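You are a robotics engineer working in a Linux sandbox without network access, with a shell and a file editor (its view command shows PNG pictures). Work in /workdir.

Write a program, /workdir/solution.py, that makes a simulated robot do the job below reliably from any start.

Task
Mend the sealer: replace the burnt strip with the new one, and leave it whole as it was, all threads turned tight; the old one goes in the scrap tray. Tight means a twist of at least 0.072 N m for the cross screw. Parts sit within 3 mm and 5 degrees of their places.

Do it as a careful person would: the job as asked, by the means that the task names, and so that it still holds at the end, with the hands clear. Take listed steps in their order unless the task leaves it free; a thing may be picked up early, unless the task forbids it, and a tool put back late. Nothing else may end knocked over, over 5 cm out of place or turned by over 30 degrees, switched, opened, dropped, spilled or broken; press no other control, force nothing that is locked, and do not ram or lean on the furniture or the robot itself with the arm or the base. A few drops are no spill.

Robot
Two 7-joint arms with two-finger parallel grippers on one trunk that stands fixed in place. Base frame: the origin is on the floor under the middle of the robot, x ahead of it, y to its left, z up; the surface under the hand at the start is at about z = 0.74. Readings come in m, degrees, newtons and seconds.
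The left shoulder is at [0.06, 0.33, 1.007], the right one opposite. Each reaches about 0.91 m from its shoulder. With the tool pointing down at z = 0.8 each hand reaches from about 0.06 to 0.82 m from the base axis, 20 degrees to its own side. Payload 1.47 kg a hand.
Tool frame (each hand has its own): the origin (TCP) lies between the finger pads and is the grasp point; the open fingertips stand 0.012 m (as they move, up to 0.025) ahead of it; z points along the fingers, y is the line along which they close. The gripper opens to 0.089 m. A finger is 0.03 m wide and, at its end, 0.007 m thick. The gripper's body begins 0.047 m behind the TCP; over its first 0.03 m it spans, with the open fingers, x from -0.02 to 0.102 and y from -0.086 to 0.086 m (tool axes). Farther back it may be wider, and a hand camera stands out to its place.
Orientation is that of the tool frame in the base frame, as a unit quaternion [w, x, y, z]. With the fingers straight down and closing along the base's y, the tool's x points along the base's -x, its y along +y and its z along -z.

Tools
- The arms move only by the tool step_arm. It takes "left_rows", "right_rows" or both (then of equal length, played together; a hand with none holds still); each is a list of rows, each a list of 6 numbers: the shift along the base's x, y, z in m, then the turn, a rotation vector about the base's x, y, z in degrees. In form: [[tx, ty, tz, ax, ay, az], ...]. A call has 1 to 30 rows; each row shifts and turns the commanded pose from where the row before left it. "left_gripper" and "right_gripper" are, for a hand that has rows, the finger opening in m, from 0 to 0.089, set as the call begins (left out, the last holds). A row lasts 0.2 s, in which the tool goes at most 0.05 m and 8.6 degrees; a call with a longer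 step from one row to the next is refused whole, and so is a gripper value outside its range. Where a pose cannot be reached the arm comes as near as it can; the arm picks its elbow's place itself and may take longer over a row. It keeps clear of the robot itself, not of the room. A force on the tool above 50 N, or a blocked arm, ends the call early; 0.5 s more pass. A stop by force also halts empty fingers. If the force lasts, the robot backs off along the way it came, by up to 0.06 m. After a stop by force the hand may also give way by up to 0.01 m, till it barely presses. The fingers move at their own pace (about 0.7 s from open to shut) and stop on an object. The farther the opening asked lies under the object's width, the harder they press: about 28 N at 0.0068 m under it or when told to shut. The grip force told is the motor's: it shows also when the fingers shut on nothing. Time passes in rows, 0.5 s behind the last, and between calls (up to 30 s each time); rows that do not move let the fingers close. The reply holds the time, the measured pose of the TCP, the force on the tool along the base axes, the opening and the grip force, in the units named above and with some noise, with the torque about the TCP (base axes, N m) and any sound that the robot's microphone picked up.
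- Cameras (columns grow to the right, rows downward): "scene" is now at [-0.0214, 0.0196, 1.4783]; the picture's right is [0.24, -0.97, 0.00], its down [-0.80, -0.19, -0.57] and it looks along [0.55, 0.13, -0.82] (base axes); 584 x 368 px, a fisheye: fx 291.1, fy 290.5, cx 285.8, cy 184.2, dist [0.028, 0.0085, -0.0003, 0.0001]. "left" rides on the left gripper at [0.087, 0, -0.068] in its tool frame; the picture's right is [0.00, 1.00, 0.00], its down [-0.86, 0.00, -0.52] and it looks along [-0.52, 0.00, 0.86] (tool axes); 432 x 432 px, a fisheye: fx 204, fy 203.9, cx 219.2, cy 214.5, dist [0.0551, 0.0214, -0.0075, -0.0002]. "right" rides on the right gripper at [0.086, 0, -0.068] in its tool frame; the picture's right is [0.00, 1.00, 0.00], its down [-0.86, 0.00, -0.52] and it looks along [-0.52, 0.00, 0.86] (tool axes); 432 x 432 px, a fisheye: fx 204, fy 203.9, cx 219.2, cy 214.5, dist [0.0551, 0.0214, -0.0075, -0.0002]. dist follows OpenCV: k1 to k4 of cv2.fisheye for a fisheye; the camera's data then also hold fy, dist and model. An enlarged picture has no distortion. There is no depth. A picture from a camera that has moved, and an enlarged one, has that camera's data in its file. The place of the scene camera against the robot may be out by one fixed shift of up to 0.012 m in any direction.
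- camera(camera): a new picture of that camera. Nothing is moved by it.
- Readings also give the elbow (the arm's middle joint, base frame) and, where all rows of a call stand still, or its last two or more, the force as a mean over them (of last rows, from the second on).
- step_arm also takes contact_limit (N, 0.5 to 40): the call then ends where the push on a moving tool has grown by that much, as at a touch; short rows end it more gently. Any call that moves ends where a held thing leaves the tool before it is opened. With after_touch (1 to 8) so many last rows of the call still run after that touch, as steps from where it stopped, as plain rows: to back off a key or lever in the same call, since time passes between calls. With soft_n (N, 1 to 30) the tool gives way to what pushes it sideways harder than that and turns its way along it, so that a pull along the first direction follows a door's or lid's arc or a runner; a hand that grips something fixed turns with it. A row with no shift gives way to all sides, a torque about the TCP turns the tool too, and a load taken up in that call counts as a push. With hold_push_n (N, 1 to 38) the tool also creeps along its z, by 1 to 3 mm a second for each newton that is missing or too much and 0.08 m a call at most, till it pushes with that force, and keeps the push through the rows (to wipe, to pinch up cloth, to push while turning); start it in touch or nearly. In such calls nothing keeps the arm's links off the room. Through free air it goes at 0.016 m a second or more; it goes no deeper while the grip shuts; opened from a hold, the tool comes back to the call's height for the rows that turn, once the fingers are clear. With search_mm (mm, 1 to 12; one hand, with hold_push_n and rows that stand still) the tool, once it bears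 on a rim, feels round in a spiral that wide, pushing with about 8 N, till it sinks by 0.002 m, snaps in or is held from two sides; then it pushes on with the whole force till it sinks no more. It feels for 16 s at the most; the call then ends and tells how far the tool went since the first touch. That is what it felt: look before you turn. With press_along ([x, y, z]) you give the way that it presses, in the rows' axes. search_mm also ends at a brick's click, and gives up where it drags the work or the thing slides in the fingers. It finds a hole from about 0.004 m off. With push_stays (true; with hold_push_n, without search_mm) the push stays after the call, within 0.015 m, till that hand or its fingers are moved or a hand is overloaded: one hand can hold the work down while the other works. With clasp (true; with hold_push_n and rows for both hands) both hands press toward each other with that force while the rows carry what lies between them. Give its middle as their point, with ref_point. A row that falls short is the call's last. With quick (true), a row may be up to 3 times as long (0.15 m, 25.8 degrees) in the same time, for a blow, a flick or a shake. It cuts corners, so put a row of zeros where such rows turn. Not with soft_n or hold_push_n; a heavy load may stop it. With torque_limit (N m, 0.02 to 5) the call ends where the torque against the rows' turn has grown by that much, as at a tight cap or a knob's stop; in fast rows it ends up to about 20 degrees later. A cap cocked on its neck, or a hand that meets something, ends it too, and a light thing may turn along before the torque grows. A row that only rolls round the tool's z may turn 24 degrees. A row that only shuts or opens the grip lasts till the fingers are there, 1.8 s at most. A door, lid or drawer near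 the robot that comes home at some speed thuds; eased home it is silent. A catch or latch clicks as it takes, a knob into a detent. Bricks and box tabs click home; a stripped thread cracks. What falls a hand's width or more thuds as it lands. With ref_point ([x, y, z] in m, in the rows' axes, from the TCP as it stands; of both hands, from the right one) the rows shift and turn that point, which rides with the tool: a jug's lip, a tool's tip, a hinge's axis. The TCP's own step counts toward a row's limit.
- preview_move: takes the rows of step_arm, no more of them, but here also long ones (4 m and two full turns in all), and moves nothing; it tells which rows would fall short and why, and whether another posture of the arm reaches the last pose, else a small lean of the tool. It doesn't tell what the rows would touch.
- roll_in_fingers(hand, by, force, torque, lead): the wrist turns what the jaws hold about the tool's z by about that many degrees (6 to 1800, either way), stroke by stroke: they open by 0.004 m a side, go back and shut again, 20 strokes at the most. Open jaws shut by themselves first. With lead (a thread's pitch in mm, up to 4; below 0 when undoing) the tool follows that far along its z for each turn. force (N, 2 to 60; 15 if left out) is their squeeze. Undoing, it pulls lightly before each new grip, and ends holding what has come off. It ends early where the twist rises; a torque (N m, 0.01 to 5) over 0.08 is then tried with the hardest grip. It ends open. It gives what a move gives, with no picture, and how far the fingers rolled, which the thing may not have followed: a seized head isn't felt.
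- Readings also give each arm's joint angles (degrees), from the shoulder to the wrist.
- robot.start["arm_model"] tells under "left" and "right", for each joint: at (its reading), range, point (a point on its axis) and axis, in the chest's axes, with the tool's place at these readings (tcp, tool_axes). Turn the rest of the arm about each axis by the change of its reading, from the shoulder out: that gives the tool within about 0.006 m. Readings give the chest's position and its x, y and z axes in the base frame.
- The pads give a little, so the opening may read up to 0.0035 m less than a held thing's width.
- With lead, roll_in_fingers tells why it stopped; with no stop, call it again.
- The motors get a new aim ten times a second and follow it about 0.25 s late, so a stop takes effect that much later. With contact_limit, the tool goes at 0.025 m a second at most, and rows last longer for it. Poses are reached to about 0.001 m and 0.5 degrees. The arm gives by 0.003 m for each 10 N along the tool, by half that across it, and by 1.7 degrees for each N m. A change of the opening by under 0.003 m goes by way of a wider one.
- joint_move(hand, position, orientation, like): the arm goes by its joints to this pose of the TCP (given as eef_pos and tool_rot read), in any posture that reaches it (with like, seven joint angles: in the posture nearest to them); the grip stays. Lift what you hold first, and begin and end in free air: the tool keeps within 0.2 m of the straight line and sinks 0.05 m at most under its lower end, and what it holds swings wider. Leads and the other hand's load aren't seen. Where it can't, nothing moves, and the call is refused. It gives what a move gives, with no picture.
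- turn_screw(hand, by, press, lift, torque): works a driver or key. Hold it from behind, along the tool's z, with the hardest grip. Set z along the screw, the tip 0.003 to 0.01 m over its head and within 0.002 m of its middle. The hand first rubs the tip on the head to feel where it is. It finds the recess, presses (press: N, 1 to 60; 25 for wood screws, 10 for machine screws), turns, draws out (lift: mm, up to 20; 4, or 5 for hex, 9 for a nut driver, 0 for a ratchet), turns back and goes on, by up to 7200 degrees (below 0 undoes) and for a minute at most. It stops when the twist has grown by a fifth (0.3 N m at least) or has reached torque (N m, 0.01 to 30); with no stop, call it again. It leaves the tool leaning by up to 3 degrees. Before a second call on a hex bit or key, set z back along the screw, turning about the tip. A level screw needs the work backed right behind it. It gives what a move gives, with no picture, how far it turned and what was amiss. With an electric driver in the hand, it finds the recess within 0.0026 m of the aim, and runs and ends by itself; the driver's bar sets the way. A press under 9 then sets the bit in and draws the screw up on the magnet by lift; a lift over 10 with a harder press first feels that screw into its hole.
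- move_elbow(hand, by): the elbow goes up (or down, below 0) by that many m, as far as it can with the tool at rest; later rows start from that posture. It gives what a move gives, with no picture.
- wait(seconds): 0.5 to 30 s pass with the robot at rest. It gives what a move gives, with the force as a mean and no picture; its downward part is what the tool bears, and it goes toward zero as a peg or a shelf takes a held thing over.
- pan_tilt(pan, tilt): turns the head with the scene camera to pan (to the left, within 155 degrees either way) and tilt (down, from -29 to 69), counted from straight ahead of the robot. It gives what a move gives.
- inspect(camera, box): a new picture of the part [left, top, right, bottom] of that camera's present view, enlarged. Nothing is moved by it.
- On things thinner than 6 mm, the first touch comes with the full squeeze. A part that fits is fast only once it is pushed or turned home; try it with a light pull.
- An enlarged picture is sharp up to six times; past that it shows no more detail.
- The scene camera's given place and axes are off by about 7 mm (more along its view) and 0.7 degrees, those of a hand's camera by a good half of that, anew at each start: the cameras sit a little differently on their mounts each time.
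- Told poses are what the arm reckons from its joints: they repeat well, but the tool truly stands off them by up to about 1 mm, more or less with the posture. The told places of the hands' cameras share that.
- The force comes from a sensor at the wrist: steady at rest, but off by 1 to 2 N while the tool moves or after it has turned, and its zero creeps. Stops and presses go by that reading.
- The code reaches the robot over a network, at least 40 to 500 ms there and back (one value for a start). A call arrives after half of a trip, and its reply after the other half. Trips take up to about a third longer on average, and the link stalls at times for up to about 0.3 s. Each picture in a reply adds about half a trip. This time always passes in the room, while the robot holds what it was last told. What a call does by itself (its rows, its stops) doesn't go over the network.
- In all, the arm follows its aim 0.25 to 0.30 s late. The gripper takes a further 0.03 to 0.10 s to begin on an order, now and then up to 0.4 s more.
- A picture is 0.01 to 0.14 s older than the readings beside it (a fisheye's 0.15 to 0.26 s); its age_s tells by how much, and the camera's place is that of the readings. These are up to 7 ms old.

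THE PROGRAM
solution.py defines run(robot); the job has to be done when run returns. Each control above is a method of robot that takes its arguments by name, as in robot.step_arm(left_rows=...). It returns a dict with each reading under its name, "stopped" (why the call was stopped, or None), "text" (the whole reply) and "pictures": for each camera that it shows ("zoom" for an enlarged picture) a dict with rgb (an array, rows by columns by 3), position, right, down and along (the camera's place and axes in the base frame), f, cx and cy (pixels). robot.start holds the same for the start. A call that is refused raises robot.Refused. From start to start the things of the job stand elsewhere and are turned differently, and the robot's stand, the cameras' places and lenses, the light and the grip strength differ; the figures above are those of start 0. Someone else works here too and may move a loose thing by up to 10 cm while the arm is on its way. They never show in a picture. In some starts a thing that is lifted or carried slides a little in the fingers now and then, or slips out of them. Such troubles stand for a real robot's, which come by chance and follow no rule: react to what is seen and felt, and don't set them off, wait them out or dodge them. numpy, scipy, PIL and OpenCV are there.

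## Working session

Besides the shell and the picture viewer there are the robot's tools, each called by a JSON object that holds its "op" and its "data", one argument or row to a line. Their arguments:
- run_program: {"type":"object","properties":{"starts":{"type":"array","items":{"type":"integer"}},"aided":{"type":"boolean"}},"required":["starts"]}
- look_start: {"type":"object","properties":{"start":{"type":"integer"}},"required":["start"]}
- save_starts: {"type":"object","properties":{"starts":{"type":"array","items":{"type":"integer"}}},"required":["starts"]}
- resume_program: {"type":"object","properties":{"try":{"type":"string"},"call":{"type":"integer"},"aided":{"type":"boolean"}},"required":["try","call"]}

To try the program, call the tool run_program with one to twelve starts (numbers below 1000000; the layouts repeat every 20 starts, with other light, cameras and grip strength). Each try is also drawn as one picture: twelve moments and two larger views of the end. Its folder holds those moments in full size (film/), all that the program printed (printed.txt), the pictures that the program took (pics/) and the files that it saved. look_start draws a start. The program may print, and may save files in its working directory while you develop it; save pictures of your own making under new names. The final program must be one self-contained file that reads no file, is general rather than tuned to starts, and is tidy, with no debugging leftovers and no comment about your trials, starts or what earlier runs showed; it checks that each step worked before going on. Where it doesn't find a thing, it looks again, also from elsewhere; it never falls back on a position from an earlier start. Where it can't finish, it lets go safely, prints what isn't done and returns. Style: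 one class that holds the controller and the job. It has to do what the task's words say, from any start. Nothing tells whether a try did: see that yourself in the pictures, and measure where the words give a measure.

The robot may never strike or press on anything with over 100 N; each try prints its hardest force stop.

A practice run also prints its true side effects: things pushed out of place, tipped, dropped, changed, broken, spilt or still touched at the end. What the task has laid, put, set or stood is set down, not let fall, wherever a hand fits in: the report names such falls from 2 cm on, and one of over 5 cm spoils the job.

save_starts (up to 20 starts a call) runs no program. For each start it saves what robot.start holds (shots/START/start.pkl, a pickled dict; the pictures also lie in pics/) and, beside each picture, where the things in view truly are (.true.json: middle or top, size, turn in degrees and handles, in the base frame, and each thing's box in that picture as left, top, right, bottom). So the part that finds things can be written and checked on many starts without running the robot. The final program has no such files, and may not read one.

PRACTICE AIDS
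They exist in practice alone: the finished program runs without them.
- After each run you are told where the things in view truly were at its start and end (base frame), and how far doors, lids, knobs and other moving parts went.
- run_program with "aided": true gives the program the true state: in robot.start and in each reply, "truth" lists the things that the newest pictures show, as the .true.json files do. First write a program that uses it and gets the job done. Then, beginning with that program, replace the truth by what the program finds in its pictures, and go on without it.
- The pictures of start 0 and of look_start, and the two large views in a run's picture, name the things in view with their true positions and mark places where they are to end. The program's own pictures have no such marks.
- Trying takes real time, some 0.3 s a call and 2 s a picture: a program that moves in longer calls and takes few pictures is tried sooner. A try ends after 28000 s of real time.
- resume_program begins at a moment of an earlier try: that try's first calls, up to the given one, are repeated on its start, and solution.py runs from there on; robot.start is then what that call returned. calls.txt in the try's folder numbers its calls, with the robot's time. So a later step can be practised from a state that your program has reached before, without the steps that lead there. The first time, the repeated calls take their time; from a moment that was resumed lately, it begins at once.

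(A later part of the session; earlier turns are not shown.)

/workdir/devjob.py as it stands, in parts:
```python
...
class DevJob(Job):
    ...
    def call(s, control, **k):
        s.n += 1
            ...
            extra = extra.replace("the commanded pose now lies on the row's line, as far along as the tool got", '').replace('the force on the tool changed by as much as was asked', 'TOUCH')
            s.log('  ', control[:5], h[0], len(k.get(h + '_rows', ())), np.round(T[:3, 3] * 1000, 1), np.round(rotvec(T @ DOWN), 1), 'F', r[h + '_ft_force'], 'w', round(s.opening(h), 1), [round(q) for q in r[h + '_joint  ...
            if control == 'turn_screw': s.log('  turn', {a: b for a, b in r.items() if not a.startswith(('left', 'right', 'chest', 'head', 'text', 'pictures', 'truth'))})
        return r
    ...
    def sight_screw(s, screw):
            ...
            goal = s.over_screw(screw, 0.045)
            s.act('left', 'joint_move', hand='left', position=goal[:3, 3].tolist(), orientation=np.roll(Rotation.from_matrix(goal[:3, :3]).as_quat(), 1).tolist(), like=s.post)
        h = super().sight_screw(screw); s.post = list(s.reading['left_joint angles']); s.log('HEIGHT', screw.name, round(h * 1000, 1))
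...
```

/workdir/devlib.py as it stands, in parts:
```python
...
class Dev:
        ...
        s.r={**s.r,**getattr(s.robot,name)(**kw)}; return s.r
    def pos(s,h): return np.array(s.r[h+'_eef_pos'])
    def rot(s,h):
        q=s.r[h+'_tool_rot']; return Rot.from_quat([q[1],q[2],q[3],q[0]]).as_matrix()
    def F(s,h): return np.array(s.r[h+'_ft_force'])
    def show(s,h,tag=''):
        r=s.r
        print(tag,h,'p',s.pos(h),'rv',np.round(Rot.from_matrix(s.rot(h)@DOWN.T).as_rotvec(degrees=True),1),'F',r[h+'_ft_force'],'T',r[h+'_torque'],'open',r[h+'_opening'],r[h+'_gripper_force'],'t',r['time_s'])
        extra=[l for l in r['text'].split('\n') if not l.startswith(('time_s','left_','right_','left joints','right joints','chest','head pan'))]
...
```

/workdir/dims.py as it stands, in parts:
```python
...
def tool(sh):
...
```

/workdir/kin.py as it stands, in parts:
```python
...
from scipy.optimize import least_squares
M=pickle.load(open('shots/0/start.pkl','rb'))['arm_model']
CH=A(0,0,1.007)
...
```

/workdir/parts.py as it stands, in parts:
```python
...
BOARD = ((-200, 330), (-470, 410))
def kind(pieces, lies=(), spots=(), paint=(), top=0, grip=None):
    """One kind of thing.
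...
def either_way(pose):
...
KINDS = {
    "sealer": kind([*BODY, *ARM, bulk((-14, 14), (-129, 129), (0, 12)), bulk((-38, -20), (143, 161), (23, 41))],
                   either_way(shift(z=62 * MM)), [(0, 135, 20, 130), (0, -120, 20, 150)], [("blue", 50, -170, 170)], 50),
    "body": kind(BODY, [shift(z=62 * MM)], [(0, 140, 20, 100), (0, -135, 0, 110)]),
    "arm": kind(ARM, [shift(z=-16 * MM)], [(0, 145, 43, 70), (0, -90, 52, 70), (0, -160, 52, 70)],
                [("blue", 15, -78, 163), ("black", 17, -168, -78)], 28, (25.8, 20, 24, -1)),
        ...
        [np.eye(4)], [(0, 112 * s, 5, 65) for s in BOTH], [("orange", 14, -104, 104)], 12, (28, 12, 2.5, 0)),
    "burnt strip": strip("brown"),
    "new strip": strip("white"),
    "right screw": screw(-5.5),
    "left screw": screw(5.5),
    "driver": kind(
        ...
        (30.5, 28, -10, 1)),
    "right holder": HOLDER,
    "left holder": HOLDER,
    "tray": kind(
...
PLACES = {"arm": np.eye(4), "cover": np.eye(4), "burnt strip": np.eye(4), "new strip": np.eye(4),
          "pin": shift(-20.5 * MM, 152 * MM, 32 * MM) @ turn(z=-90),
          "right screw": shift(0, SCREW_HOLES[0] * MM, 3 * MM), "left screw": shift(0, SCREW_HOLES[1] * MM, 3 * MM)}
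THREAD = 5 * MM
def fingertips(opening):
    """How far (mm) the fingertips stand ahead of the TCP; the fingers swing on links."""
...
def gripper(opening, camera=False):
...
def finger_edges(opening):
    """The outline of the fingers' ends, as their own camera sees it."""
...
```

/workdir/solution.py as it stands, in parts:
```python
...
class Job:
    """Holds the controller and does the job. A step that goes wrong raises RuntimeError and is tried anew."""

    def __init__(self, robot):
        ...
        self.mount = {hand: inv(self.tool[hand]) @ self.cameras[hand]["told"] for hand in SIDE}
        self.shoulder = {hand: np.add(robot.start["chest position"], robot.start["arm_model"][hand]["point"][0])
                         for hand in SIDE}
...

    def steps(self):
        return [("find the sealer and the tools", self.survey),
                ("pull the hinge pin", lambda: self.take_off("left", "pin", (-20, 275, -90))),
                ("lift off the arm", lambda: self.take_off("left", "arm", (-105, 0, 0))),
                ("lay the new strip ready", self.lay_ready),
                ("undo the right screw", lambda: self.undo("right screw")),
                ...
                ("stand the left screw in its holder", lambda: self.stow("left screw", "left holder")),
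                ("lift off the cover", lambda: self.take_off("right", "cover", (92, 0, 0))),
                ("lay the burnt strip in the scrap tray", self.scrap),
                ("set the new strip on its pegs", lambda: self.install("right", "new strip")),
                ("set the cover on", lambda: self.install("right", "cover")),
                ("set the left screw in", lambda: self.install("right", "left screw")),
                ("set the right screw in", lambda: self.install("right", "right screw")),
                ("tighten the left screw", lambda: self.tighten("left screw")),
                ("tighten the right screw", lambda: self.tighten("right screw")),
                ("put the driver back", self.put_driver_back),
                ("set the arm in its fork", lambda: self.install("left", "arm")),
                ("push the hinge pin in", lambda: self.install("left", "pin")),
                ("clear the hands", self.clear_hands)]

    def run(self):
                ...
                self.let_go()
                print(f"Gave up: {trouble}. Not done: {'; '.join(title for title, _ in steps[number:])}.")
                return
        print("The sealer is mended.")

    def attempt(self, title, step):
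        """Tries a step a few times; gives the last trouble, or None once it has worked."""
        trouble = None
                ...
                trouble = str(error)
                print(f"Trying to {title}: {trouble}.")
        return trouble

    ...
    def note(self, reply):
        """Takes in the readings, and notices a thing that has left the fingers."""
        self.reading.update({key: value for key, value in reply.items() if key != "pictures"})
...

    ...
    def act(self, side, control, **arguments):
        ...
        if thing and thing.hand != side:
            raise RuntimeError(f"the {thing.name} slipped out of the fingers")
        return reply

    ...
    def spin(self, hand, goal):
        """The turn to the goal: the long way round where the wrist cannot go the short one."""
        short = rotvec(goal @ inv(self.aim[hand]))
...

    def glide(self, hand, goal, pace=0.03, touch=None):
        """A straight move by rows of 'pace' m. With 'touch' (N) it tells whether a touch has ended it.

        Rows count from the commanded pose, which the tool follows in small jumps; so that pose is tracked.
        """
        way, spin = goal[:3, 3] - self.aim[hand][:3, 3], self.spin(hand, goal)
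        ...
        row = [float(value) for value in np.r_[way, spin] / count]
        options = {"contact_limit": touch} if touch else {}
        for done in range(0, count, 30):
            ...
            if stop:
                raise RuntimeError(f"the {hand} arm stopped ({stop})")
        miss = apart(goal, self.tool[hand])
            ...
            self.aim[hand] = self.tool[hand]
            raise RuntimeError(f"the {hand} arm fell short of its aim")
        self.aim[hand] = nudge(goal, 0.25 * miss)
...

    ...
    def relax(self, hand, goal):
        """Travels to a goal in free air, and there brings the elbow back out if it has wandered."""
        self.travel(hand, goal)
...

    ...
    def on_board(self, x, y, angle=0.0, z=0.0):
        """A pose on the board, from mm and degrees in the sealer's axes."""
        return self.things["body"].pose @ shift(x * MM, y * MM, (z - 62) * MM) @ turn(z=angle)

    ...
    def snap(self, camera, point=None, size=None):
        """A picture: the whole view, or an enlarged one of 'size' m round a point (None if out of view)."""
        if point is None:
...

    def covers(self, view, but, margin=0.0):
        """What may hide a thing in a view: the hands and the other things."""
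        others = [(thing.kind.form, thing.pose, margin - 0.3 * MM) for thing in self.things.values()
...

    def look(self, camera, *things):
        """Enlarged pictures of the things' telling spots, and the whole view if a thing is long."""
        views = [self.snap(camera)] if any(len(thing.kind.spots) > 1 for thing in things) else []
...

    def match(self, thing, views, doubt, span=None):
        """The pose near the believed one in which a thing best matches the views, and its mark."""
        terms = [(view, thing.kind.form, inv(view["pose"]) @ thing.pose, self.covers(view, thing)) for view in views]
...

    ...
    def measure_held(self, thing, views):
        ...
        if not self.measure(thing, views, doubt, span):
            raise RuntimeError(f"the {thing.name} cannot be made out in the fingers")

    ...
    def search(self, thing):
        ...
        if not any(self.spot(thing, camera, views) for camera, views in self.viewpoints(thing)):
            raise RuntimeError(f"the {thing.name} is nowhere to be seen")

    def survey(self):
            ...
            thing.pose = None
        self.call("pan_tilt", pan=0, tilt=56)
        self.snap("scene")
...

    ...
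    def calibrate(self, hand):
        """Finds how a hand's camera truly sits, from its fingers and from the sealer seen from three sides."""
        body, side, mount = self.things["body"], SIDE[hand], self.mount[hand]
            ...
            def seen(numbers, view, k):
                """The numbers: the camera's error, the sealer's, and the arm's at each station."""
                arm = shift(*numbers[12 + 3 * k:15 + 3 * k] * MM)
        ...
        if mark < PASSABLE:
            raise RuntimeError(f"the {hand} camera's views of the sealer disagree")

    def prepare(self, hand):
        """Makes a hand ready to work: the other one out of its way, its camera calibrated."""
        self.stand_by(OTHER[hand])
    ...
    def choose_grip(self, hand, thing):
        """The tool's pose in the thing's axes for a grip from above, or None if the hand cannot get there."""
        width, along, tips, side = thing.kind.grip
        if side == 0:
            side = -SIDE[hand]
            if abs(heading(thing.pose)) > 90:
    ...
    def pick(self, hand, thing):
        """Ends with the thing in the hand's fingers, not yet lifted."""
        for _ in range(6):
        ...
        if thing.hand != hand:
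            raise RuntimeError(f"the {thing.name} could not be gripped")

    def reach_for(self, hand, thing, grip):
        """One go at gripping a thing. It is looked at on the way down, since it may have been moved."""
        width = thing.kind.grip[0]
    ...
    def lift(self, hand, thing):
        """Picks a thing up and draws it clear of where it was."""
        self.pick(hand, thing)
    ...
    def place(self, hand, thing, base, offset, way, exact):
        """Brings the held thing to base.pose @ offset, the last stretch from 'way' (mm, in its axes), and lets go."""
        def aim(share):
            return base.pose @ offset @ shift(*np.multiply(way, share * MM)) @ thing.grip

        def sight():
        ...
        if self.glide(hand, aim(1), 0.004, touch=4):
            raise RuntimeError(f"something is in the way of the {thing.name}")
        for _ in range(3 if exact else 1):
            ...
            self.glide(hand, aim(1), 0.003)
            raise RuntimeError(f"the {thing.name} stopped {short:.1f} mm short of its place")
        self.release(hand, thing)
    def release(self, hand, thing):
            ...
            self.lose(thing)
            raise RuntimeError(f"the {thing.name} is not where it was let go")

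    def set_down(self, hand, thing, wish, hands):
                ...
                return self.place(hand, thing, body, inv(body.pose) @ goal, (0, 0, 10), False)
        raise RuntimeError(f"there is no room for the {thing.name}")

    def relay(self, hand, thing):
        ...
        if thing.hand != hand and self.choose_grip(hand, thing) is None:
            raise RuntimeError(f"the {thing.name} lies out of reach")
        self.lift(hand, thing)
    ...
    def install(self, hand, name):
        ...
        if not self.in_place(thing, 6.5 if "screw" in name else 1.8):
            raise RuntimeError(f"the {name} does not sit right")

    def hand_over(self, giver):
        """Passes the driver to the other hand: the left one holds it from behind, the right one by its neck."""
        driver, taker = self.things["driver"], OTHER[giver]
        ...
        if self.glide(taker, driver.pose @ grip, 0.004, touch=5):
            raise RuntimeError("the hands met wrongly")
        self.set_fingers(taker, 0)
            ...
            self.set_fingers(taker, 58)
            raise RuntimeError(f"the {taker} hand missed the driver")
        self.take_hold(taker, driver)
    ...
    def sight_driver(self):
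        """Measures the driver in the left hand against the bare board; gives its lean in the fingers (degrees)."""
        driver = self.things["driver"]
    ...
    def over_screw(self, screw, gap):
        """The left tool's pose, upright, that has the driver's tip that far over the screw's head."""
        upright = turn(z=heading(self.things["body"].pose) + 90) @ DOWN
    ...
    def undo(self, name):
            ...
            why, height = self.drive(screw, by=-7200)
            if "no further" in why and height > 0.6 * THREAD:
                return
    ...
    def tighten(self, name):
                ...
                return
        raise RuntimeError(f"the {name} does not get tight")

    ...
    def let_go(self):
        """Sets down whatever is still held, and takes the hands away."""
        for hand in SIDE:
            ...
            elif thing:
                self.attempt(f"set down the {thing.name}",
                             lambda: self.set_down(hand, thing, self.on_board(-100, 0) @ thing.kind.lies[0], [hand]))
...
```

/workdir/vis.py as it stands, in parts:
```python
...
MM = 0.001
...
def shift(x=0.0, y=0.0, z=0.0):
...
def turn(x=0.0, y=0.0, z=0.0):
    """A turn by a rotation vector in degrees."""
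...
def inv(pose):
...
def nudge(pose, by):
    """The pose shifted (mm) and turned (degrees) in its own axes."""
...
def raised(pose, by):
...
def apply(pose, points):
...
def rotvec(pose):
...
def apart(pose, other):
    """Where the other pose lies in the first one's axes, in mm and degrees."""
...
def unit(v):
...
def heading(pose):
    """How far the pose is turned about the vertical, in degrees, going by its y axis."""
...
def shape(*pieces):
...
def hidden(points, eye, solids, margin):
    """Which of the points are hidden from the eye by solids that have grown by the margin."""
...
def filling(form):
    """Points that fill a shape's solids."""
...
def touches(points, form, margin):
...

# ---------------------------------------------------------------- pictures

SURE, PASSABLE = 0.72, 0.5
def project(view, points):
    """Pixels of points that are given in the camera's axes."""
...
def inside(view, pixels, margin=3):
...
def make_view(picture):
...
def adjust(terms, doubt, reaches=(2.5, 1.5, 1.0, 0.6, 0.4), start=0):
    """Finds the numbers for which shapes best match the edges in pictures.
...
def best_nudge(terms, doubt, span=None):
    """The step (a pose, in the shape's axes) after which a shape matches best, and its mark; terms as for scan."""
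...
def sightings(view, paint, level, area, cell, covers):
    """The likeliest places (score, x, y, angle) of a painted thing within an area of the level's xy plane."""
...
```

View /tmp/o.png

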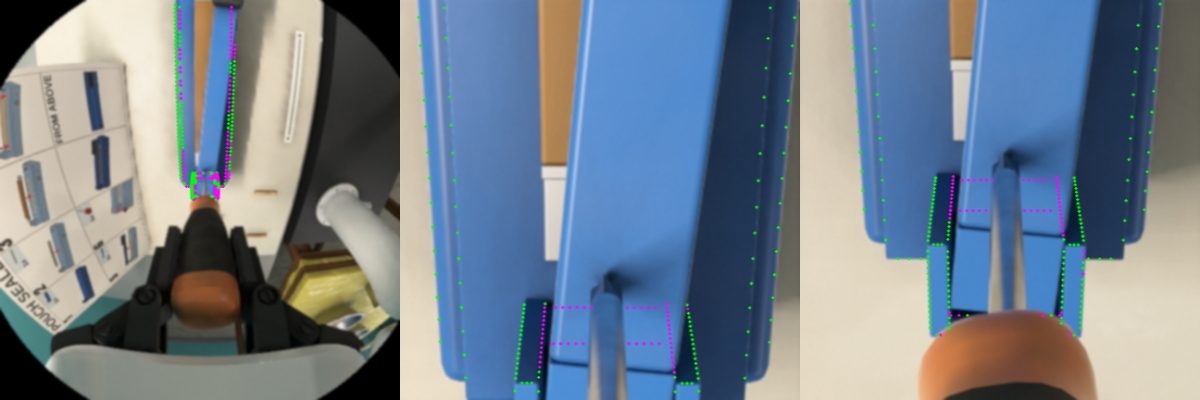

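```bash
cd /workdir && cp job.py job_v2.py && cat > job.py <<'EOF'


# ---------------------------------------------------------------- the job

BOARD_TOP = 0.752
SIDE = {"left": 1, "right": -1}
OTHER = {"left": "right", "right": "left"}
DOWN = turn(y=180)
POSTURE = [62, -60, -28, 120, -30, 110, -58]
TWIST = 0.12
TRIES = 6

# How far a thing may lie from where it is believed to be, in its own axes (mm, degrees): as a rule, and at most.
AT_REST = (4, 4, 0.7, 0, 0, 3), (15, 15, 0, 0, 0, 6)
ASKEW = (4, 4, 4, 2, 4, 3), (14, 14, 16, 12, 0, 6)
STEADY = (1.2, 1.2, 0.5, 0, 0, 0.15), (3, 3, 0, 0, 0, 0)
IN_HOLE = (0.4, 0.4, 3, 0, 0, 0), (0, 0, 5, 0, 0, 0)
FROM_AFAR = (10, 10, 10, 0.7, 0.7, 3), (40, 24, 0, 0, 0, 5)
IN_FINGERS = (3, 0.4, 2, 0.7, 2, 0.7), (12, 0, 12, 3, 10, 3)

# The driver: where the hands meet over the sealer, and the left hand's grip on it from behind.
MEETING = shift(0, -0.02, 1.04) @ turn(z=180) @ turn(x=-45)
FROM_BEHIND = shift(y=-24 * MM) @ turn(x=-90)
BIT = shift(y=152.5 * MM)


class Job:
    """Holds the controller and does the job. A step that goes wrong raises RuntimeError and is tried anew."""

    def __init__(self, robot):
        self.robot = robot
        self.things = {name: SimpleNamespace(name=name, kind=model, pose=None, hand=None, grip=None, last=None,
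                                             rested=None, doubt=AT_REST) for name, model in KINDS.items()}
        self.reading, self.tool = {}, {}
        self.note(robot.start)
        self.aim = dict(self.tool)
        self.cameras = {name: make_view(picture) for name, picture in robot.start["pictures"].items()}
        self.mount = {hand: inv(self.tool[hand]) @ self.cameras[hand]["told"] for hand in SIDE}
        self.shoulder = {hand: np.add(robot.start["chest position"], robot.start["arm_model"][hand]["point"][0])
                         for hand in SIDE}
        self.correction = {}
        self.threaded = {"right screw": THREAD_TURN, "left screw": THREAD_TURN}
        self.blocked = []
        self.driver_home = None

    def steps(self):
        return [("find the sealer", self.find_sealer),
                ("pull the hinge pin", lambda: self.take_off("left", "pin", (-20, 275, -90))),
                ("lift off the arm", lambda: self.take_off("left", "arm", (-105, 0, 0))),
                ("find the tools", self.find_tools),
                ("lay the new strip ready", lambda: self.relay("left", self.things["new strip"], "right")),
                ("take out the right screw", lambda: self.take_out("right screw", "right holder")),
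                ("take out the left screw", lambda: self.take_out("left screw", "left holder")),
                ("lift off the cover", lambda: self.take_off("right", "cover", (92, 0, 0))),
                ("lay the burnt strip in the scrap tray", self.scrap),
                ("set the new strip on its pegs", lambda: self.install("right", "new strip")),
                ("set the cover on", lambda: self.install("right", "cover")),
                ("set the left screw in", lambda: self.install("right", "left screw")),
                ("set the right screw in", lambda: self.install("right", "right screw")),
                ("tighten the left screw", lambda: self.tighten("left screw")),
                ("tighten the right screw", lambda: self.tighten("right screw")),
                ("put the driver back", self.put_driver_back),
                ("set the arm in its fork", lambda: self.install("left", "arm")),
                ("push the hinge pin in", lambda: self.install("left", "pin")),
                ("clear the hands", self.clear_hands)]

    def run(self):
        steps = self.steps()
        for number, (title, step) in enumerate(steps):
            trouble = self.attempt(title, step)
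            if trouble:
                self.let_go()
                print(f"Gave up: {trouble}. Not done: {'; '.join(title for title, _ in steps[number:])}.")
                return
        print("The sealer is mended.")

    def attempt(self, title, step):
        """Tries a step a few times; gives the last trouble, or None once it has worked."""
        trouble = None
        for _ in range(TRIES):
            try:
                if trouble:
                    self.recover()
                step()
                return None
            except (RuntimeError, self.robot.Refused) as error:
                trouble = str(error)
                print(f"Trying to {title}: {trouble}.")
        return trouble

    # ------------------------------------------------------------ the controller

    def call(self, control, **arguments):
        reply = getattr(self.robot, control)(**arguments)
        self.note(reply)
        return reply

    def note(self, reply):
        """Takes in the readings, and notices a thing that has left the fingers."""
        self.reading.update({key: value for key, value in reply.items() if key != "pictures"})
        for hand in SIDE:
            if hand + "_eef_pos" in reply:
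                pose = shift(*reply[hand + "_eef_pos"])
                pose[:3, :3] = Rotation.from_quat(np.roll(reply[hand + "_tool_rot"], -1)).as_matrix()
                self.set_tool(hand, pose)
                thing = self.held(hand)
                if thing and self.opening(hand) < 0.45 * thing.kind.grip[0]:
                    self.lose(thing)

    def set_tool(self, hand, pose):
        self.tool[hand] = pose
        thing = self.held(hand)
        if thing:
            thing.pose = pose @ inv(thing.grip)

    def held(self, hand):
        return next((thing for thing in self.things.values() if thing.hand == hand), None)

    def lose(self, thing):
        thing.last, thing.pose, thing.hand = thing.pose, None, None

    def opening(self, hand):
        return self.reading[hand + "_opening"] / MM

    def act(self, side, control, **arguments):
        """A call that moves one hand; it must not cost either hand what it holds."""
        held = [thing for thing in self.things.values() if thing.hand]
        reply = self.call(control, **arguments)
        if reply["stopped"] or control != "step_arm" or "hold_push_n" in arguments:
            self.aim[side] = self.tool[side]
        for thing in held:
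            if not thing.hand:
                raise RuntimeError(f"the {thing.name} slipped out of the fingers")
        return reply

    def stay(self, hand, **options):
        self.act(hand, "step_arm", **{hand + "_rows": [[0.0] * 6]}, **options)

    def set_fingers(self, hand, opening):
        self.stay(hand, **{hand + "_gripper": min(opening, 89) * MM})

    def spin(self, hand, goal):
        """The turn to the goal: the long way round where the wrist cannot go the short one."""
        short = rotvec(goal @ inv(self.aim[hand]))
        long = short - 360 * unit(short)
        ends = [abs(self.reading[hand + "_joint angles"][6] + SIDE[hand] * way[2]) for way in (short, long)]
        return long if ends[0] > max(178, ends[1]) and abs(short[2]) > 0.8 * np.linalg.norm(short) > 30 else short

    def glide(self, hand, goal, pace=0.03, touch=None):
        """A straight move by rows of 'pace' m. With 'touch' (N) it tells whether a touch has ended it.

        Rows count from the commanded pose, which the tool follows in small jumps; so that pose is tracked.
        """
        way, spin = goal[:3, 3] - self.aim[hand][:3, 3], self.spin(hand, goal)
        count = int(max(np.linalg.norm(way) / pace, np.linalg.norm(spin) / min(400 * pace, 7))) + 1
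        row = [float(value) for value in np.r_[way, spin] / count]
        options = {"contact_limit": touch} if touch else {}
        for done in range(0, count, 30):
            stop = self.act(hand, "step_arm", **{hand + "_rows": [row] * min(30, count - done)}, **options)["stopped"]
            if stop and "held thing" in stop:
                return self.glide(hand, goal, pace, touch)
            if stop and touch and "force" in stop:
                return True
            if stop:
                raise RuntimeError(f"the {hand} arm stopped ({stop})")
        miss = apart(goal, self.tool[hand])
        if np.linalg.norm(miss[:3]) > 6 or np.linalg.norm(miss[3:]) > 4:
            self.aim[hand] = self.tool[hand]
            raise RuntimeError(f"the {hand} arm fell short of its aim")
        self.aim[hand] = nudge(goal, 0.25 * miss)
        return False

    def pull(self, hand, goal):
        """A slow move with a limited force, tried a few times; tells whether it got there."""
        return not all(self.glide(hand, goal, 0.004, touch=13) for _ in range(4))

    def back_off(self, hand, by):
        if not self.pull(hand, self.aim[hand] @ shift(z=-by)):
            raise RuntimeError(f"the {hand} hand is held fast")

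    def bumps(self, points, margin, but=()):
        return any(touches(apply(inv(thing.pose), points), thing.kind.form, margin) for thing in self.things.values()
                   if thing.pose is not None and thing.name not in but)

    def travel(self, hand, goal):
        """Goes to the goal on a straight line, whose ends are raised no more than it takes to clear everything."""
        start, thing = self.aim[hand], self.held(hand)
        points = filling(gripper(self.opening(hand), camera=True))
        if thing:
            points = np.vstack([points, apply(inv(thing.grip), filling(thing.kind.form))])
        way, spin = goal[:3, 3] - start[:3, 3], self.spin(hand, goal)

        def clear(heights):
            for share in np.linspace(0, 1, 3 + int(np.linalg.norm(way) / 0.02 + np.linalg.norm(spin) / 8)):
                pose = turn(*spin * share) @ start
                pose[:3, 3] = *(start[:2, 3] + way[:2] * share), np.interp(share, (0, 1), heights)
                placed = apply(pose, points)
                if placed[:, 2].min() < BOARD_TOP + 0.04 or self.bumps(placed, 0.012, [thing.name] if thing else []):
                    return False
            return True

        if np.linalg.norm(way[:2]) > 0.004 or np.linalg.norm(spin) > 3:
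            heights = np.array([start[2, 3], goal[2, 3]])
            while heights.min() < 1.15 and not clear(heights):
                heights = np.maximum(heights, heights.min() + 0.01)
            if heights[0] > start[2, 3]:
                self.glide(hand, raised(start, heights[0] - start[2, 3]), 0.015)
            self.glide(hand, raised(goal, heights[1] - goal[2, 3]))
        if np.abs(apart(self.aim[hand], goal)).max() > 0.7 and self.glide(hand, goal, 0.005, touch=8):
            raise RuntimeError(f"the {hand} hand has met something on its way")

    def relax(self, hand, goal):
        """Travels to a goal in free air, and there brings the elbow back out if it has wandered."""
        self.travel(hand, goal)
        if not 20 < self.reading[hand + "_joint angles"][0] < 100:
            like = [*POSTURE[:6], float(POSTURE[6] + self.swivel(hand, goal))]
            quaternion = np.roll(Rotation.from_matrix(goal[:3, :3]).as_quat(), 1).tolist()
            with suppress(self.robot.Refused):
                self.act(hand, "joint_move", hand=hand, position=goal[:3, 3].tolist(), orientation=quaternion, like=like)

    def stand_by(self, hand):
        """Takes a hand out of the way; what it holds stays over the board."""
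        if self.held(hand):
            self.travel(hand, self.on_board(-60, 350 * SIDE[hand], 90 * SIDE[hand], 240) @ DOWN)
        else:
            self.relax(hand, shift(0.33, 0.5 * SIDE[hand], 1.05) @ turn(z=90 * SIDE[hand]) @ DOWN)

    @staticmethod
    def swivel(hand, pose):
        """How far the wrist has to turn from its usual stand, in which the camera is on the inner side."""
        return (SIDE[hand] * heading(pose) + 40) % 360 - 130

    def reaches(self, hand, pose):
        x, y, z = apply(pose, (0, 0, -0.27)) - self.shoulder[hand]
        return (np.hypot(x, y) > 0.195 and np.linalg.norm([x, y, max(z, 0.2)]) < 0.72
                and -SIDE[hand] * y < 2.7 * x and -100 < self.swivel(hand, pose) < 200)

    def on_board(self, x, y, angle=0.0, z=0.0):
        """A pose on the board, from mm and degrees in the sealer's axes."""
        return self.things["body"].pose @ shift(x * MM, y * MM, (z - DECK_HEIGHT) * MM) @ turn(z=angle)

    # ------------------------------------------------------------ seeing

    def camera_pose(self, camera):
        told = self.tool[camera] @ self.mount[camera] if camera in SIDE else self.cameras[camera]["told"]
        return nudge(told, self.correction.get(camera, np.zeros(6)))

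    def snap(self, camera, point=None, size=None):
        """A picture: the whole view, or an enlarged one of 'size' m round a point (None if out of view)."""
        if point is None:
            view = self.cameras[camera] = make_view(self.call("camera", camera=camera)["pictures"][camera])
        else:
            whole, near = self.cameras[camera], apply(inv(self.camera_pose(camera)), point)
            middle, (rows, columns) = project(whole, near), whole["image"].shape[:2]
            if near[2] < 0.02 or not inside(whole, middle, 8):
                return None
            half = np.clip(whole["lens"]["f"] * size / 2 / np.linalg.norm(near), 30, 0.33 * rows)
            middle = np.clip(middle, half, (columns - half, rows - half))
            box = [int(value) for value in np.r_[middle - half, middle + half]]
            view = make_view(self.call("inspect", camera=camera, box=box)["pictures"]["zoom"])
        if camera in SIDE:
            self.set_tool(camera, view["told"] @ inv(self.mount[camera]))
        view["pose"] = self.camera_pose(camera)
        view["hands"] = [(gripper(self.opening(hand), hand != camera), self.tool[hand]) for hand in SIDE]
        return view

    def covers(self, view, but, margin=0.0):
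        """What may hide a thing in a view: the hands and the other things."""
        others = [(thing.kind.form, thing.pose, margin - 0.3 * MM) for thing in self.things.values()
                  if thing.pose is not None and thing is not but]
        hands = [(form, pose, margin + 0.3 * MM) for form, pose in view["hands"]]
        return [(form, inv(view["pose"]) @ pose, grown) for form, pose, grown in hands + others]

    def look(self, hand, *things):
        """Enlarged pictures of the things' telling spots, and the whole view if a thing is long."""
        views = [self.snap(hand)] if any(len(thing.kind.spots) > 1 for thing in things) else []
        palm = gripper(89)["solids"][:1]
        for thing in things:
            for *spot, size in thing.kind.spots:
                point = apply(thing.pose, np.multiply(spot, MM))
                if not hidden(apply(inv(self.tool[hand]), [point]), self.mount[hand][:3, 3], palm, 0)[0]:
                    views.append(self.snap(hand, point, size * MM))
        return [view for view in views if view]

    def match(self, thing, views, doubt, span):
        """The pose near the believed one in which a thing best matches the views, and its mark."""
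        terms = [(view, thing.kind.form, inv(view["pose"]) @ thing.pose, self.covers(view, thing)) for view in views]
        by, mark = best_nudge(terms, doubt, span)
        return thing.pose @ by, mark

    def measure(self, thing, views, doubt=None):
        """Brings a thing's pose up to date; tells whether it was seen. What lies flat keeps its height."""
        doubt = doubt or thing.doubt
        if thing.hand:
            doubt = (np.reshape(IN_FINGERS, (4, 3)) @ np.round(np.abs(thing.grip[:3, :3])).T).reshape(2, 6)
        pose, mark = self.match(thing, views, *doubt)
        if mark < PASSABLE:
            return False
        if doubt is AT_REST or doubt is STEADY:
            pose[2, 3] = thing.pose[2, 3]
        if thing.hand:
            thing.grip = inv(pose) @ self.tool[thing.hand]
        self.move(thing, pose)
        return True

    def insist(self, thing, views, doubt=None):
        if not self.measure(thing, views, doubt):
            raise RuntimeError(f"the {thing.name} cannot be made out")

    def move(self, thing, pose):
        """Corrects a thing's pose; what is on the sealer or fixed beside it follows the sealer's."""
        if thing.name == "body":
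            for name in PLACES:
                part = self.things[name]
                if not part.hand and self.in_place(part, 7):
                    part.pose = pose @ inv(thing.pose) @ part.pose
            self.things["rests"].pose = self.things["leaflet"].pose = pose
        thing.pose = pose

    def in_place(self, thing, within):
        if thing.pose is None:
            return False
        place = self.things["body"].pose @ PLACES[thing.name]
        ways = either_way(place) if thing.kind.grip[3] == 0 else [place]
        offs = [np.linalg.norm(np.reshape(apart(way, thing.pose), (2, 3)), axis=1) for way in ways]
        return any(off[0] < within and off[1] < 2 + within for off in offs)

    def guesses(self, thing, views, supports):
        """Where the views suggest that a thing lies on one of the supports: its footing there, likeliest first."""
        model, found = thing.kind, []
        cell = np.clip(min(half for _, half, _, _ in model.paint) / 6, 1.5, 4)
        for support, area in supports:
            for view in filter(None, views):
                level, covers = raised(support, model.top * MM), self.covers(view, thing, 0.005)
                found += [(score, support @ shift(x, y) @ turn(z=angle))
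                          for score, x, y, angle in sightings(view, model.paint, level, area, cell, covers)]
        found.sort(key=lambda one: -one[0])
        return [footing for score, footing in found[:5] if score > max(0.45, 0.6 * found[0][0])]

    def spot(self, thing, hand, point):
        """Looks for a thing under a hand: where it last lay, then wherever something looks like it."""
        def poses():
            if thing.rested is not None and np.linalg.norm((thing.rested[:3, 3] - point)[:2]) < 0.15:
                yield thing.rested
            views = [self.snap(hand, point + (x, y, 0), 0.2) for x in (-0.07, 0.07) for y in (-0.07, 0.07)
                     ] if thing.kind.length < 30 else [self.snap(hand)]
            supports = [(self.on_board(0, 0), BOARD), (self.things["body"].pose, DECK)]
            for footing in self.guesses(thing, views, supports[:1 + (thing.rested is not None)]):
                yield from (footing @ lie for lie in thing.kind.lies)

        best, tried = (None, FOUND, AT_REST), []
        for doubt, starts in ((AT_REST, poses()), (ASKEW, tried)):
            for start in starts if best[1] < SURE else ():
                thing.pose = start
                if doubt is AT_REST and thing.rested is not None and len(tried) < 4:
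                    tried.append(start)
                view = self.snap(hand, start[:3, 3], (1.3 * thing.kind.length + 50) * MM)
                thing.pose, mark = self.match(thing, [view] if view else [], *doubt)
                if mark > 0.4:
                    pose, mark = self.match(thing, self.look(hand, thing), *doubt)
                    if mark > best[1] and self.plausible(thing, pose):
                        best = pose, mark, doubt
                if best[1] >= SURE:
                    break
        thing.pose, _, thing.doubt = best
        return thing.pose is not None

    def plausible(self, thing, pose):
        """A thing can lie where it lay before, but not in the board or in another thing."""
        if thing.rested is not None and np.linalg.norm(apart(thing.rested, pose)[:3]) < 12:
            return True
        points = apply(pose, filling(thing.kind.form, 0.6))
        return points[:, 2].min() > BOARD_TOP - 0.003 and not self.bumps(points, -0.001, [thing.name])

    def places_to_look(self, thing):
        """Where a thing was last, where the head's camera suspects it, and then the whole board."""
        if thing.last is not None:
            yield thing.last
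        self.clear_hands()
        yield from self.guesses(thing, self.overview(), [(self.on_board(0, 0), BOARD)])[:3]
        yield from (self.on_board(x, y) for x in (-100, 110) for y in (-100, 100, 300, -300))

    def overview(self):
        return [self.snap("scene", (0.45, y, BOARD_TOP), 0.62) for y in (0.02, -0.23, 0.27)]

    def search(self, thing):
        """Finds a thing whose place is not known, with a hand's camera from above."""
        try:
            for place in self.places_to_look(thing) if thing.pose is None else ():
                point = np.r_[np.clip(place[:2, 3], (0.28, -0.45), (0.58, 0.45)), BOARD_TOP]
                goals = {hand: shift(*point + (0, 0, 0.33 if self.held(hand) else 0.24)) @ turn(z=90 * side) @ DOWN
                         for hand, side in SIDE.items()}
                hand = min(SIDE, key=lambda one: (not self.reaches(one, goals[one]), bool(self.held(one)),
                                                  one not in self.correction, -SIDE[one] * point[1]))
                self.prepare(hand)
                self.travel(hand, goals[hand])
                if self.spot(thing, hand, point):
                    return
        except RuntimeError:
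            thing.pose = None
            raise
        if thing.pose is None:
            raise RuntimeError(f"the {thing.name} is nowhere to be seen")

    def find_sealer(self):
        sealer, body = self.things["sealer"], self.things["body"]
        for thing in self.things.values():
            thing.pose = None
        self.clear_hands()
        self.call("pan_tilt", pan=0, tilt=56)
        self.snap("scene")
        found = []
        for footing in self.guesses(sealer, self.overview(), [(shift(z=BOARD_TOP), ((200, 850), (-500, 500)))])[:2]:
            view = self.snap("scene", footing[:3, 3], 0.48)
            for lie in sealer.kind.lies if view else ():
                sealer.pose = footing @ lie
                found.append(self.match(sealer, [view], *FROM_AFAR))
        sealer.pose = None
        pose, mark = max(found, key=lambda one: one[1], default=(None, 0))
        if mark < 0.35:
            raise RuntimeError("the sealer is nowhere to be seen")
        body.pose = shift(*pose[:2, 3], BOARD_TOP) @ turn(z=heading(pose)) @ body.kind.lies[0]
        for name in set(PLACES) - {"new strip"}:
            self.things[name].pose = body.pose @ PLACES[name]
        self.move(body, body.pose)
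        self.prepare("left")
        self.search(self.things["new strip"])

    def find_tools(self):
        self.prepare("right")
        for name in ("tray", "driver", "left holder", "right holder"):
            self.search(self.things[name])

    def calibrate(self, hand):
        """Finds how a hand's camera truly sits, from its fingers and from the sealer seen from three sides."""
        body, side, mount = self.things["body"], SIDE[hand], self.mount[hand]
        rough, fingers, terms, offsets = body.pose, [], [], []

        def seen(numbers, view, station):
            """The numbers: the camera's error, the sealer's, and the arm's at each station."""
            sealer = nudge(rough, numbers[6:12] + numbers[12 + 6 * station:18 + 6 * station])
            return inv(nudge(view["told"], numbers[:6])) @ sealer

        self.travel(hand, self.on_board(-90, 200 * side, 90 * side, 190) @ DOWN)
        for opening in (89, 50):
            self.set_fingers(hand, opening)
            view = self.snap(hand, apply(self.tool[hand], (0, 0, 0.01)), (opening + 50) * MM)
            fingers += 2 * [(view, finger_edges(self.opening(hand)))]
        by, _ = best_nudge([(view, form, inv(mount), []) for view, form in fingers],
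                           (4, 4, 6, 0, 0, 0), (10, 10, 16, 0, 0, 0))
        self.correction[hand] = apart(mount, inv(by) @ mount)
        for station, (x, y, angle) in enumerate(((0, -60, 90), (0, 200, 90), (0, 140, 0), (-20, 140, 180))):
            self.travel(hand, self.on_board(x, y * side, angle * side, 190) @ DOWN)
            views = self.look(hand, body)
            for span in ((25, 25, 0, 0, 0, 0), (6, 6, 4, 0, 0, 0)):
                self.move(body, self.match(body, views, (8, 8, 3, 0.5, 0.5, 1), span)[0])
            offsets += list(apart(rough, body.pose))
            terms += [(view, body.kind.form, partial(seen, view=view, station=station), self.covers(view, body))
                      for view in views]
            self.move(body, rough)
        terms += [(view, form, lambda numbers: inv(nudge(mount, numbers[:6])), []) for view, form in fingers]
        doubt = [4, 4, 7, 0.5, 0.5, 0.5, 15, 15, 1, 0, 0, 1.5] + [0.6, 0.6, 0.6, 0.1, 0.1, 0.1] * 4
        numbers, mark = adjust(terms, doubt, (2, 2, 1.5, 1, 0.6, 0.4), np.r_[self.correction[hand], [0] * 6, offsets])
        if mark < PASSABLE:
            raise RuntimeError(f"the {hand} camera's views of the sealer disagree")
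        self.correction[hand] = numbers[:6]
        self.move(body, nudge(rough, numbers[6:12]))

    def prepare(self, hand):
        """Makes a hand ready to work: the other one out of its way, its camera calibrated."""
        self.stand_by(OTHER[hand])
        if hand not in self.correction:
            try:
                self.calibrate(hand)
            except RuntimeError:
                self.correction.pop(hand, None)
                raise

    # ------------------------------------------------------------ picking and placing

    def choose_grip(self, hand, thing, proper):
        """The tool's pose in the thing's axes for a grip from above, or None if the hand cannot get there.

        A proper grip is the one to fit the thing with; any other serves to lay it elsewhere.
        """
        width, along, tips, side = thing.kind.grip
        if side == 0:
            side = -SIDE[hand]
            if abs(heading(thing.pose)) > 90:
                thing.pose = thing.pose @ turn(z=180)
        slides = (0, 15, -15, 30, -30, 50, -50) if thing.kind.length > 150 and thing.name != "driver" else (0,)
        stands = [(0, 0)] if proper else [(lean, flip) for lean in (0, 25, -25) for flip in (0, 180)]
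        grips = [shift(0, (along * side + slide) * MM, (tips + 0.2 * abs(lean)) * MM) @ turn(z=flip - 90 * side)
                 @ DOWN @ turn(y=lean) @ shift(z=-fingertips(width) * MM) for lean, flip in stands for slide in slides]
        grips = [grip for grip in grips if self.reaches(hand, thing.pose @ grip)]
        points = filling(gripper(width + 0.7 * thing.kind.play, camera=True))
        roomy = (grip for grip in grips if not self.bumps(apply(thing.pose @ grip, points), 0, [thing.name]))
        return next(roomy, grips[0] if grips else None)

    def pick(self, hand, thing, proper=True):
        """Ends with the thing in the hand's fingers, not yet lifted."""
        for _ in range(6):
            if thing.hand == hand and (thing.proper or not proper):
                return
            self.search(thing)
            if thing.hand:
                self.relay(thing.hand, thing, hand)
                continue
            if self.held(hand):
                self.put_driver_back()
            grip = self.choose_grip(hand, thing, proper)
            helpers = [one for one in (hand, OTHER[hand]) if self.choose_grip(one, thing, False) is not None]
            if grip is not None:
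                self.prepare(hand)
                self.reach_for(hand, thing, grip)
                thing.proper = proper
            elif helpers:
                self.relay(helpers[0], thing, hand)
            else:
                raise RuntimeError(f"the {thing.name} lies out of reach")
        if thing.hand != hand:
            raise RuntimeError(f"the {thing.name} could not be gripped")

    def reach_for(self, hand, thing, grip):
        """One go at gripping a thing. It is looked at on the way down, since it may have been moved."""
        width, tips = thing.kind.grip[0], thing.kind.grip[2]
        top = max(span[2, 1] for span, _ in thing.kind.form["solids"][:2]) - tips * MM + 0.004

        def aim(height):
            return thing.pose @ shift(z=height) @ grip

        self.travel(hand, aim(top + 0.046))
        self.set_fingers(hand, width + thing.kind.play)
        for height, play in ((top + 0.046, 15), (top, 5), (0, 4)):
            if height == 0:
                self.glide(hand, aim(top), 0.004)
            goal = aim(height)
            touched = height <= top and self.glide(hand, goal, 0.004 if height else 0.0015, touch=3.5)
            blocked = touched and apart(goal, self.tool[hand])[2] < -2.8
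            if touched and not blocked and width > 10:
                self.back_off(hand, 0.001)
            seen = self.measure(thing, self.look(hand, thing)) or height == 0
            if blocked or not seen or np.abs(apart(goal, aim(height))).max() > play:
                if height <= top:
                    self.back_off(hand, top + 0.02 - height)
                if not seen:
                    self.lose(thing)
                return
        self.glide(hand, aim(0) @ shift(z=apart(aim(0), self.aim[hand])[2] * MM), 0.004)
        self.set_fingers(hand, 0)
        if abs(self.opening(hand) - width) > (1.5 if width < 10 else 4.5):
            self.set_fingers(hand, width + thing.kind.play)
            self.back_off(hand, top + 0.02)
            self.lose(thing)
            return
        thing.rested = thing.pose
        self.take_hold(hand, thing)

    def take_hold(self, hand, thing):
        """The shut fingers have drawn the thing to their middle and square to them."""
        held = inv(self.tool[hand]) @ thing.pose
        across = held[:3, 0] * np.sign(held[1, 0])
        tilt = np.degrees(np.cross(across, (0, 1, 0)))
        held = turn(*tilt) @ held
        held[1, 3] = 0
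        thing.hand, thing.grip, thing.doubt = hand, inv(held), AT_REST
        self.set_tool(hand, self.tool[hand])

    def lift(self, hand, thing, proper=True):
        """Picks a thing up and draws it clear of where it was."""
        self.pick(hand, thing, proper)
        way = np.array([0, 0, 0.03 if thing.name == "arm" else 0.018])
        if thing.name == "pin" and self.in_place(thing, 45):
            way = (self.things["body"].pose @ PLACES["pin"] @ shift(y=-0.05) - thing.pose)[:3, 3]
        if not self.pull(hand, shift(*way) @ self.aim[hand]):
            self.release(hand, thing)
            if thing.name in self.threaded:
                self.threaded[thing.name] = 360
            raise RuntimeError(f"the {thing.name} does not come free")

    def place(self, hand, thing, base, offset, way, within=None):
        """Brings the held thing to base.pose @ offset, the last stretch from 'way' (mm, in its axes), and lets go.

        With 'within' (mm) it is a close fit: the base is measured too, and the way in is felt for if need be.
        """
        length = np.linalg.norm(way)

        def aim(share):
            return base.pose @ offset @ shift(*np.multiply(way, share * MM)) @ thing.grip

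        def sight():
            views = self.look(hand, thing, *([base] if within else []))
            self.insist(thing, views)
            return not within or self.measure(base, views)

        def short():
            return apart(base.pose @ offset, thing.pose)[:3] @ way / length

        self.travel(hand, raised(aim(1), 0.035))
        seen = sight()
        self.glide(hand, raised(aim(1), 0.035), 0.01)
        if self.glide(hand, aim(1), 0.004, touch=4):
            self.back_off(hand, 0.02)
            raise RuntimeError(f"something is in the way of the {thing.name}")
        for _ in range(3 if within else 1):
            seen = sight() or seen
            step = apart(self.aim[hand], aim(1))
            self.glide(hand, aim(1), 0.004)
            if np.abs(step).max() < 1:
                break
        if not seen:
            raise RuntimeError(f"the {base.name} cannot be made out")
        self.glide(hand, aim(-(2.5 if within else 4) / length), 0.0012, touch=10 if thing.name == "pin" else 4)
        if within:
            if short() > within:
                inward = (base.pose @ offset)[:3, :3] @ way / -length
                self.stay(hand, hold_push_n=8, search_mm=3, press_along=inward.tolist())
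                self.glide(hand, aim(-2.5 / length)[:3, 3] @ inward * 0 + self.aim[hand], 0.0012, touch=4)
            self.measure(thing, self.look(hand, thing))
        if short() > (within or 4):
            gap = short()
            self.pull(hand, shift(*(aim(1) - aim(gap / length))[:3, 3]) @ self.aim[hand])
            raise RuntimeError(f"the {thing.name} stopped {gap:.1f} mm short of its place")
        self.release(hand, thing, base.pose @ offset if thing.kind.length < 30 else None)

    def release(self, hand, thing, settles=None):
        """Opens the fingers, backs away and sees that the thing lies there."""
        thing.hand = None
        for gap in (4, 10) if thing.kind.play > 10 else (thing.kind.play,):
            self.set_fingers(hand, self.opening(hand) + gap if gap < 10 else thing.kind.grip[0] + gap)
        thing.rested = thing.pose = thing.pose if settles is None else settles
        self.back_off(hand, 0.03)
        self.glide(hand, self.aim[hand] @ shift(z=-0.025))
        if not self.measure(thing, self.look(hand, thing)):
            self.lose(thing)
            raise RuntimeError(f"the {thing.name} is not where it was let go")

    def set_down(self, hand, thing, wish, taker=None):
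        """Lays the held thing on the free spot of the board nearest to the wish; a taker must reach it there."""
        model, body = thing.kind, self.things["body"]
        outline_points = filling(model.form)
        points = np.vstack([outline_points, apply(thing.grip, filling(gripper(model.grip[0] + 16, True)))])
        ticks, (low, high) = np.arange(-0.2, 0.21, 0.01), np.transpose(BOARD)
        for x, y in sorted(((x, y) for x in ticks for y in ticks), key=lambda step: np.hypot(*step)):
            goal = shift(x, y) @ wish
            corners = apply(inv(body.pose) @ goal, outline_points)[:, :2] / MM
            if ((corners > low + 12) & (corners < high - 12)).all() and self.reaches(hand, goal @ thing.grip) \
                    and all(np.linalg.norm(goal[:2, 3] - spot) > 0.035 for spot in self.blocked) \
                    and not self.bumps(apply(goal, points), 0.006, [thing.name]) \
                    and (not taker or self.choose_grip(taker, SimpleNamespace(name=thing.name, kind=model, pose=goal),
                                                       True) is not None):
                try:
                    return self.place(hand, thing, body, inv(body.pose) @ goal, (0, 0, 10))
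                except RuntimeError as error:
                    if "in the way" in str(error) or "short of its place" in str(error):
                        self.blocked.append(goal[:2, 3])
                    raise
        raise RuntimeError(f"there is no room for the {thing.name}")

    def relay(self, hand, thing, taker):
        """One hand lays a thing where the taker can get a proper grip on it."""
        self.lift(hand, thing, proper=False)
        wish = self.on_board(-155, 0, -90 * (thing.name == "pin")) if thing.name != "driver" else self.on_board(-110, -380)
        self.set_down(hand, thing, wish @ thing.kind.lies[0], taker)

    # ------------------------------------------------------------ the steps

    def take_off(self, hand, name, wish):
        thing = self.things[name]
        self.lift(hand, thing)
        self.set_down(hand, thing, self.on_board(*wish) @ thing.kind.lies[0])

    def take_out(self, name, holder):
        screw, holder, body = self.things[name], self.things[holder], self.things["body"]
        if name in self.threaded and self.threaded[name]:
            self.undo(screw)
        self.lift("right", screw)
        holder.pose = shift(*(holder.pose - body.pose)[:3, 3]) @ body.pose
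        self.place("right", screw, holder, np.eye(4), (0, 0, 16), 4.5)

    def scrap(self):
        thing, tray = self.things["burnt strip"], self.things["tray"]
        self.lift("right", thing)
        self.travel("right", raised(tray.pose, 0.05) @ thing.grip)
        if not self.measure(tray, [self.snap("right")]):
            self.lose(tray)
            self.search(tray)
        if abs(heading(tray.pose)) > 90:
            tray.pose = tray.pose @ turn(z=180)
        self.place("right", thing, tray, shift(z=-16 * MM), (0, 0, 10))

    def install(self, hand, name):
        thing = self.things[name]
        loose = shift(z=THREAD) if "screw" in name else np.eye(4)
        way = {"pin": (0, -48, 0), "arm": (0, -2, 28), "cover": (0, 0, 13)}.get(name, (0, 0, 10))
        self.lift(hand, thing)
        self.place(hand, thing, self.things["body"], PLACES[name] @ loose, way, 2.2 if "screw" in name else 1.5)
        if not self.in_place(thing, 6.5 if "screw" in name else 2.3):
            raise RuntimeError(f"the {name} does not sit right")

    def hand_over(self, giver):
        """Passes the driver to the other hand: the left one holds it from behind, the right one by its neck."""
        driver, taker = self.things["driver"], OTHER[giver]
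        meeting = shift(self.things["body"].pose[0, 3]) @ MEETING
        aside = shift(meeting[0, 3] - 0.03, -0.26, 1.02) @ turn(z=90) @ DOWN
        self.travel("right", aside)
        if giver == "left":
            self.sight_driver()
            grip = shift(0, max(0.028, driver.grip[1, 3] + 0.044), 0.016) @ turn(z=-90) @ DOWN
        else:
            self.insist(driver, self.look("right", driver))
            grip = FROM_BEHIND
        self.travel(giver, meeting @ driver.grip)
        self.set_fingers(taker, 58)
        self.travel(taker, driver.pose @ grip @ shift(z=-0.09))
        if self.glide(taker, driver.pose @ grip, 0.004, touch=5):
            raise RuntimeError("the hands met wrongly")
        self.set_fingers(taker, 0)
        if not 22 < self.opening(taker) < 36:
            raise RuntimeError(f"the {taker} hand missed the driver")
        self.take_hold(taker, driver)
        self.set_fingers(giver, 58)
        self.glide(giver, self.aim[giver] @ shift(z=-0.1), 0.015)
        self.travel("right", aside)

    def fetch_driver(self):
        driver = self.things["driver"]
        if driver.hand != "left":
            self.search(driver)
            if self.driver_home is None:
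                self.driver_home = driver.pose
            self.lift("right", driver)
            self.hand_over("right")
        self.prepare("left")

    def put_driver_back(self):
        driver = self.things["driver"]
        if driver.hand == "left":
            self.hand_over("left")
        self.lift("right", driver)
        self.stand_by("left")
        self.set_down("right", driver, self.driver_home)

    def sight_driver(self):
        """Measures the driver in the left hand against the bare board; gives its lean in the fingers (degrees)."""
        driver = self.things["driver"]
        self.relax("left", self.on_board(-75, 250, 90, 340) @ DOWN)
        self.insist(driver, self.look("left", driver))
        return np.degrees(np.arccos(min(driver.grip[1, 2], 1)))

    def sight_screw(self, screw):
        """Holds the driver, well gripped, over a screw and measures that; gives how high it stands (m)."""
        body, seat = self.things["body"], PLACES[screw.name]
        self.fetch_driver()
        if self.sight_driver() > 4.5 or self.opening("left") > 32:
            if self.opening("left") > 32:
                self.put_driver_back()
            else:
                self.hand_over("left")
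            self.fetch_driver()
            self.sight_driver()
        self.travel("left", self.over_screw(screw, 0.03))
        views = self.look("left", screw, body)
        self.measure(body, views)
        screw.pose = body.pose @ seat @ shift(z=np.clip(apart(body.pose @ seat, screw.pose)[2] * MM, 0, THREAD))
        self.insist(screw, views, IN_HOLE)
        return apart(body.pose @ seat, screw.pose)[2] * MM

    def over_screw(self, screw, gap):
        """The left tool's pose, upright, that has the driver's tip that far over the screw's head."""
        upright = turn(z=heading(self.things["body"].pose) + 90) @ DOWN
        tip = (upright @ inv(self.things["driver"].grip) @ BIT)[:3, 3]
        return shift(*apply(screw.pose, (0, 0, 0.004 + gap)) - tip) @ upright

    def drive(self, screw, by, torque):
        """One spell of turning a screw; gives why it ended and how far it turned."""
        goal = self.over_screw(screw, 0.0055)
        self.glide("left", raised(goal, 0.0145), 0.004)
        if self.glide("left", goal, 0.002, touch=4):
            self.back_off("left", 0.005)
        reply = self.act("left", "turn_screw", hand="left", by=float(by), press=10, lift=4, torque=torque)
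        self.back_off("left", 0.03)
        return reply["stopped"] or "", abs(reply.get("turned") or 0)

    def undo(self, screw):
        """Turns a screw out just to its thread's end: past that it may cock and wrench the driver."""
        why = ""
        for _ in range(15):
            height = self.sight_screw(screw)
            if height > 0.75 * THREAD and (self.threaded[screw.name] < 90 or "no further" in why):
                self.threaded[screw.name] = 0
                screw.pose = self.things["body"].pose @ PLACES[screw.name] @ shift(z=THREAD)
                return
            by = max(self.threaded[screw.name], (1 - height / THREAD) * THREAD_TURN, 180)
            why, turned = self.drive(screw, -by, 0.4 if height < 0.4 * THREAD else 0.16)
            self.threaded[screw.name] = max(self.threaded[screw.name] - max(turned, 120), 1)
        raise RuntimeError(f"the {screw.name} does not come loose")

    def tighten(self, name):
        screw, why = self.things[name], ""
        for _ in range(15):
            height = self.sight_screw(screw)
            if why and "recess" not in why and "slid" not in why and height < 0.3 * THREAD:
                return
            why, _ = self.drive(screw, 7200, TWIST)
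        raise RuntimeError(f"the {name} does not get tight")

    def clear_hands(self):
        for hand in SIDE:
            self.stand_by(hand)

    def recover(self):
        """After a trouble, an empty hand that is close to something opens and backs away."""
        for hand in SIDE:
            if not self.held(hand) and (self.tool[hand][2, 3] < BOARD_TOP + 0.17 or self.tool[hand][2, 2] > -0.9):
                self.set_fingers(hand, self.opening(hand) + 12)
                self.back_off(hand, 0.07)

    def let_go(self):
        """Sets down whatever is still held, and takes the hands away."""
        for hand in SIDE:
            thing = self.held(hand)
            if thing and thing.name == "driver":
                self.attempt("put the driver back", self.put_driver_back)
            elif thing:
                self.attempt(f"set down the {thing.name}",
                             lambda: self.set_down(hand, thing, self.on_board(-100, 0) @ thing.kind.lies[0]))
        self.attempt("clear the hands", self.clear_hands)


def run(robot):
    Job(robot).run()
EOF
```

```text
(no output)
```

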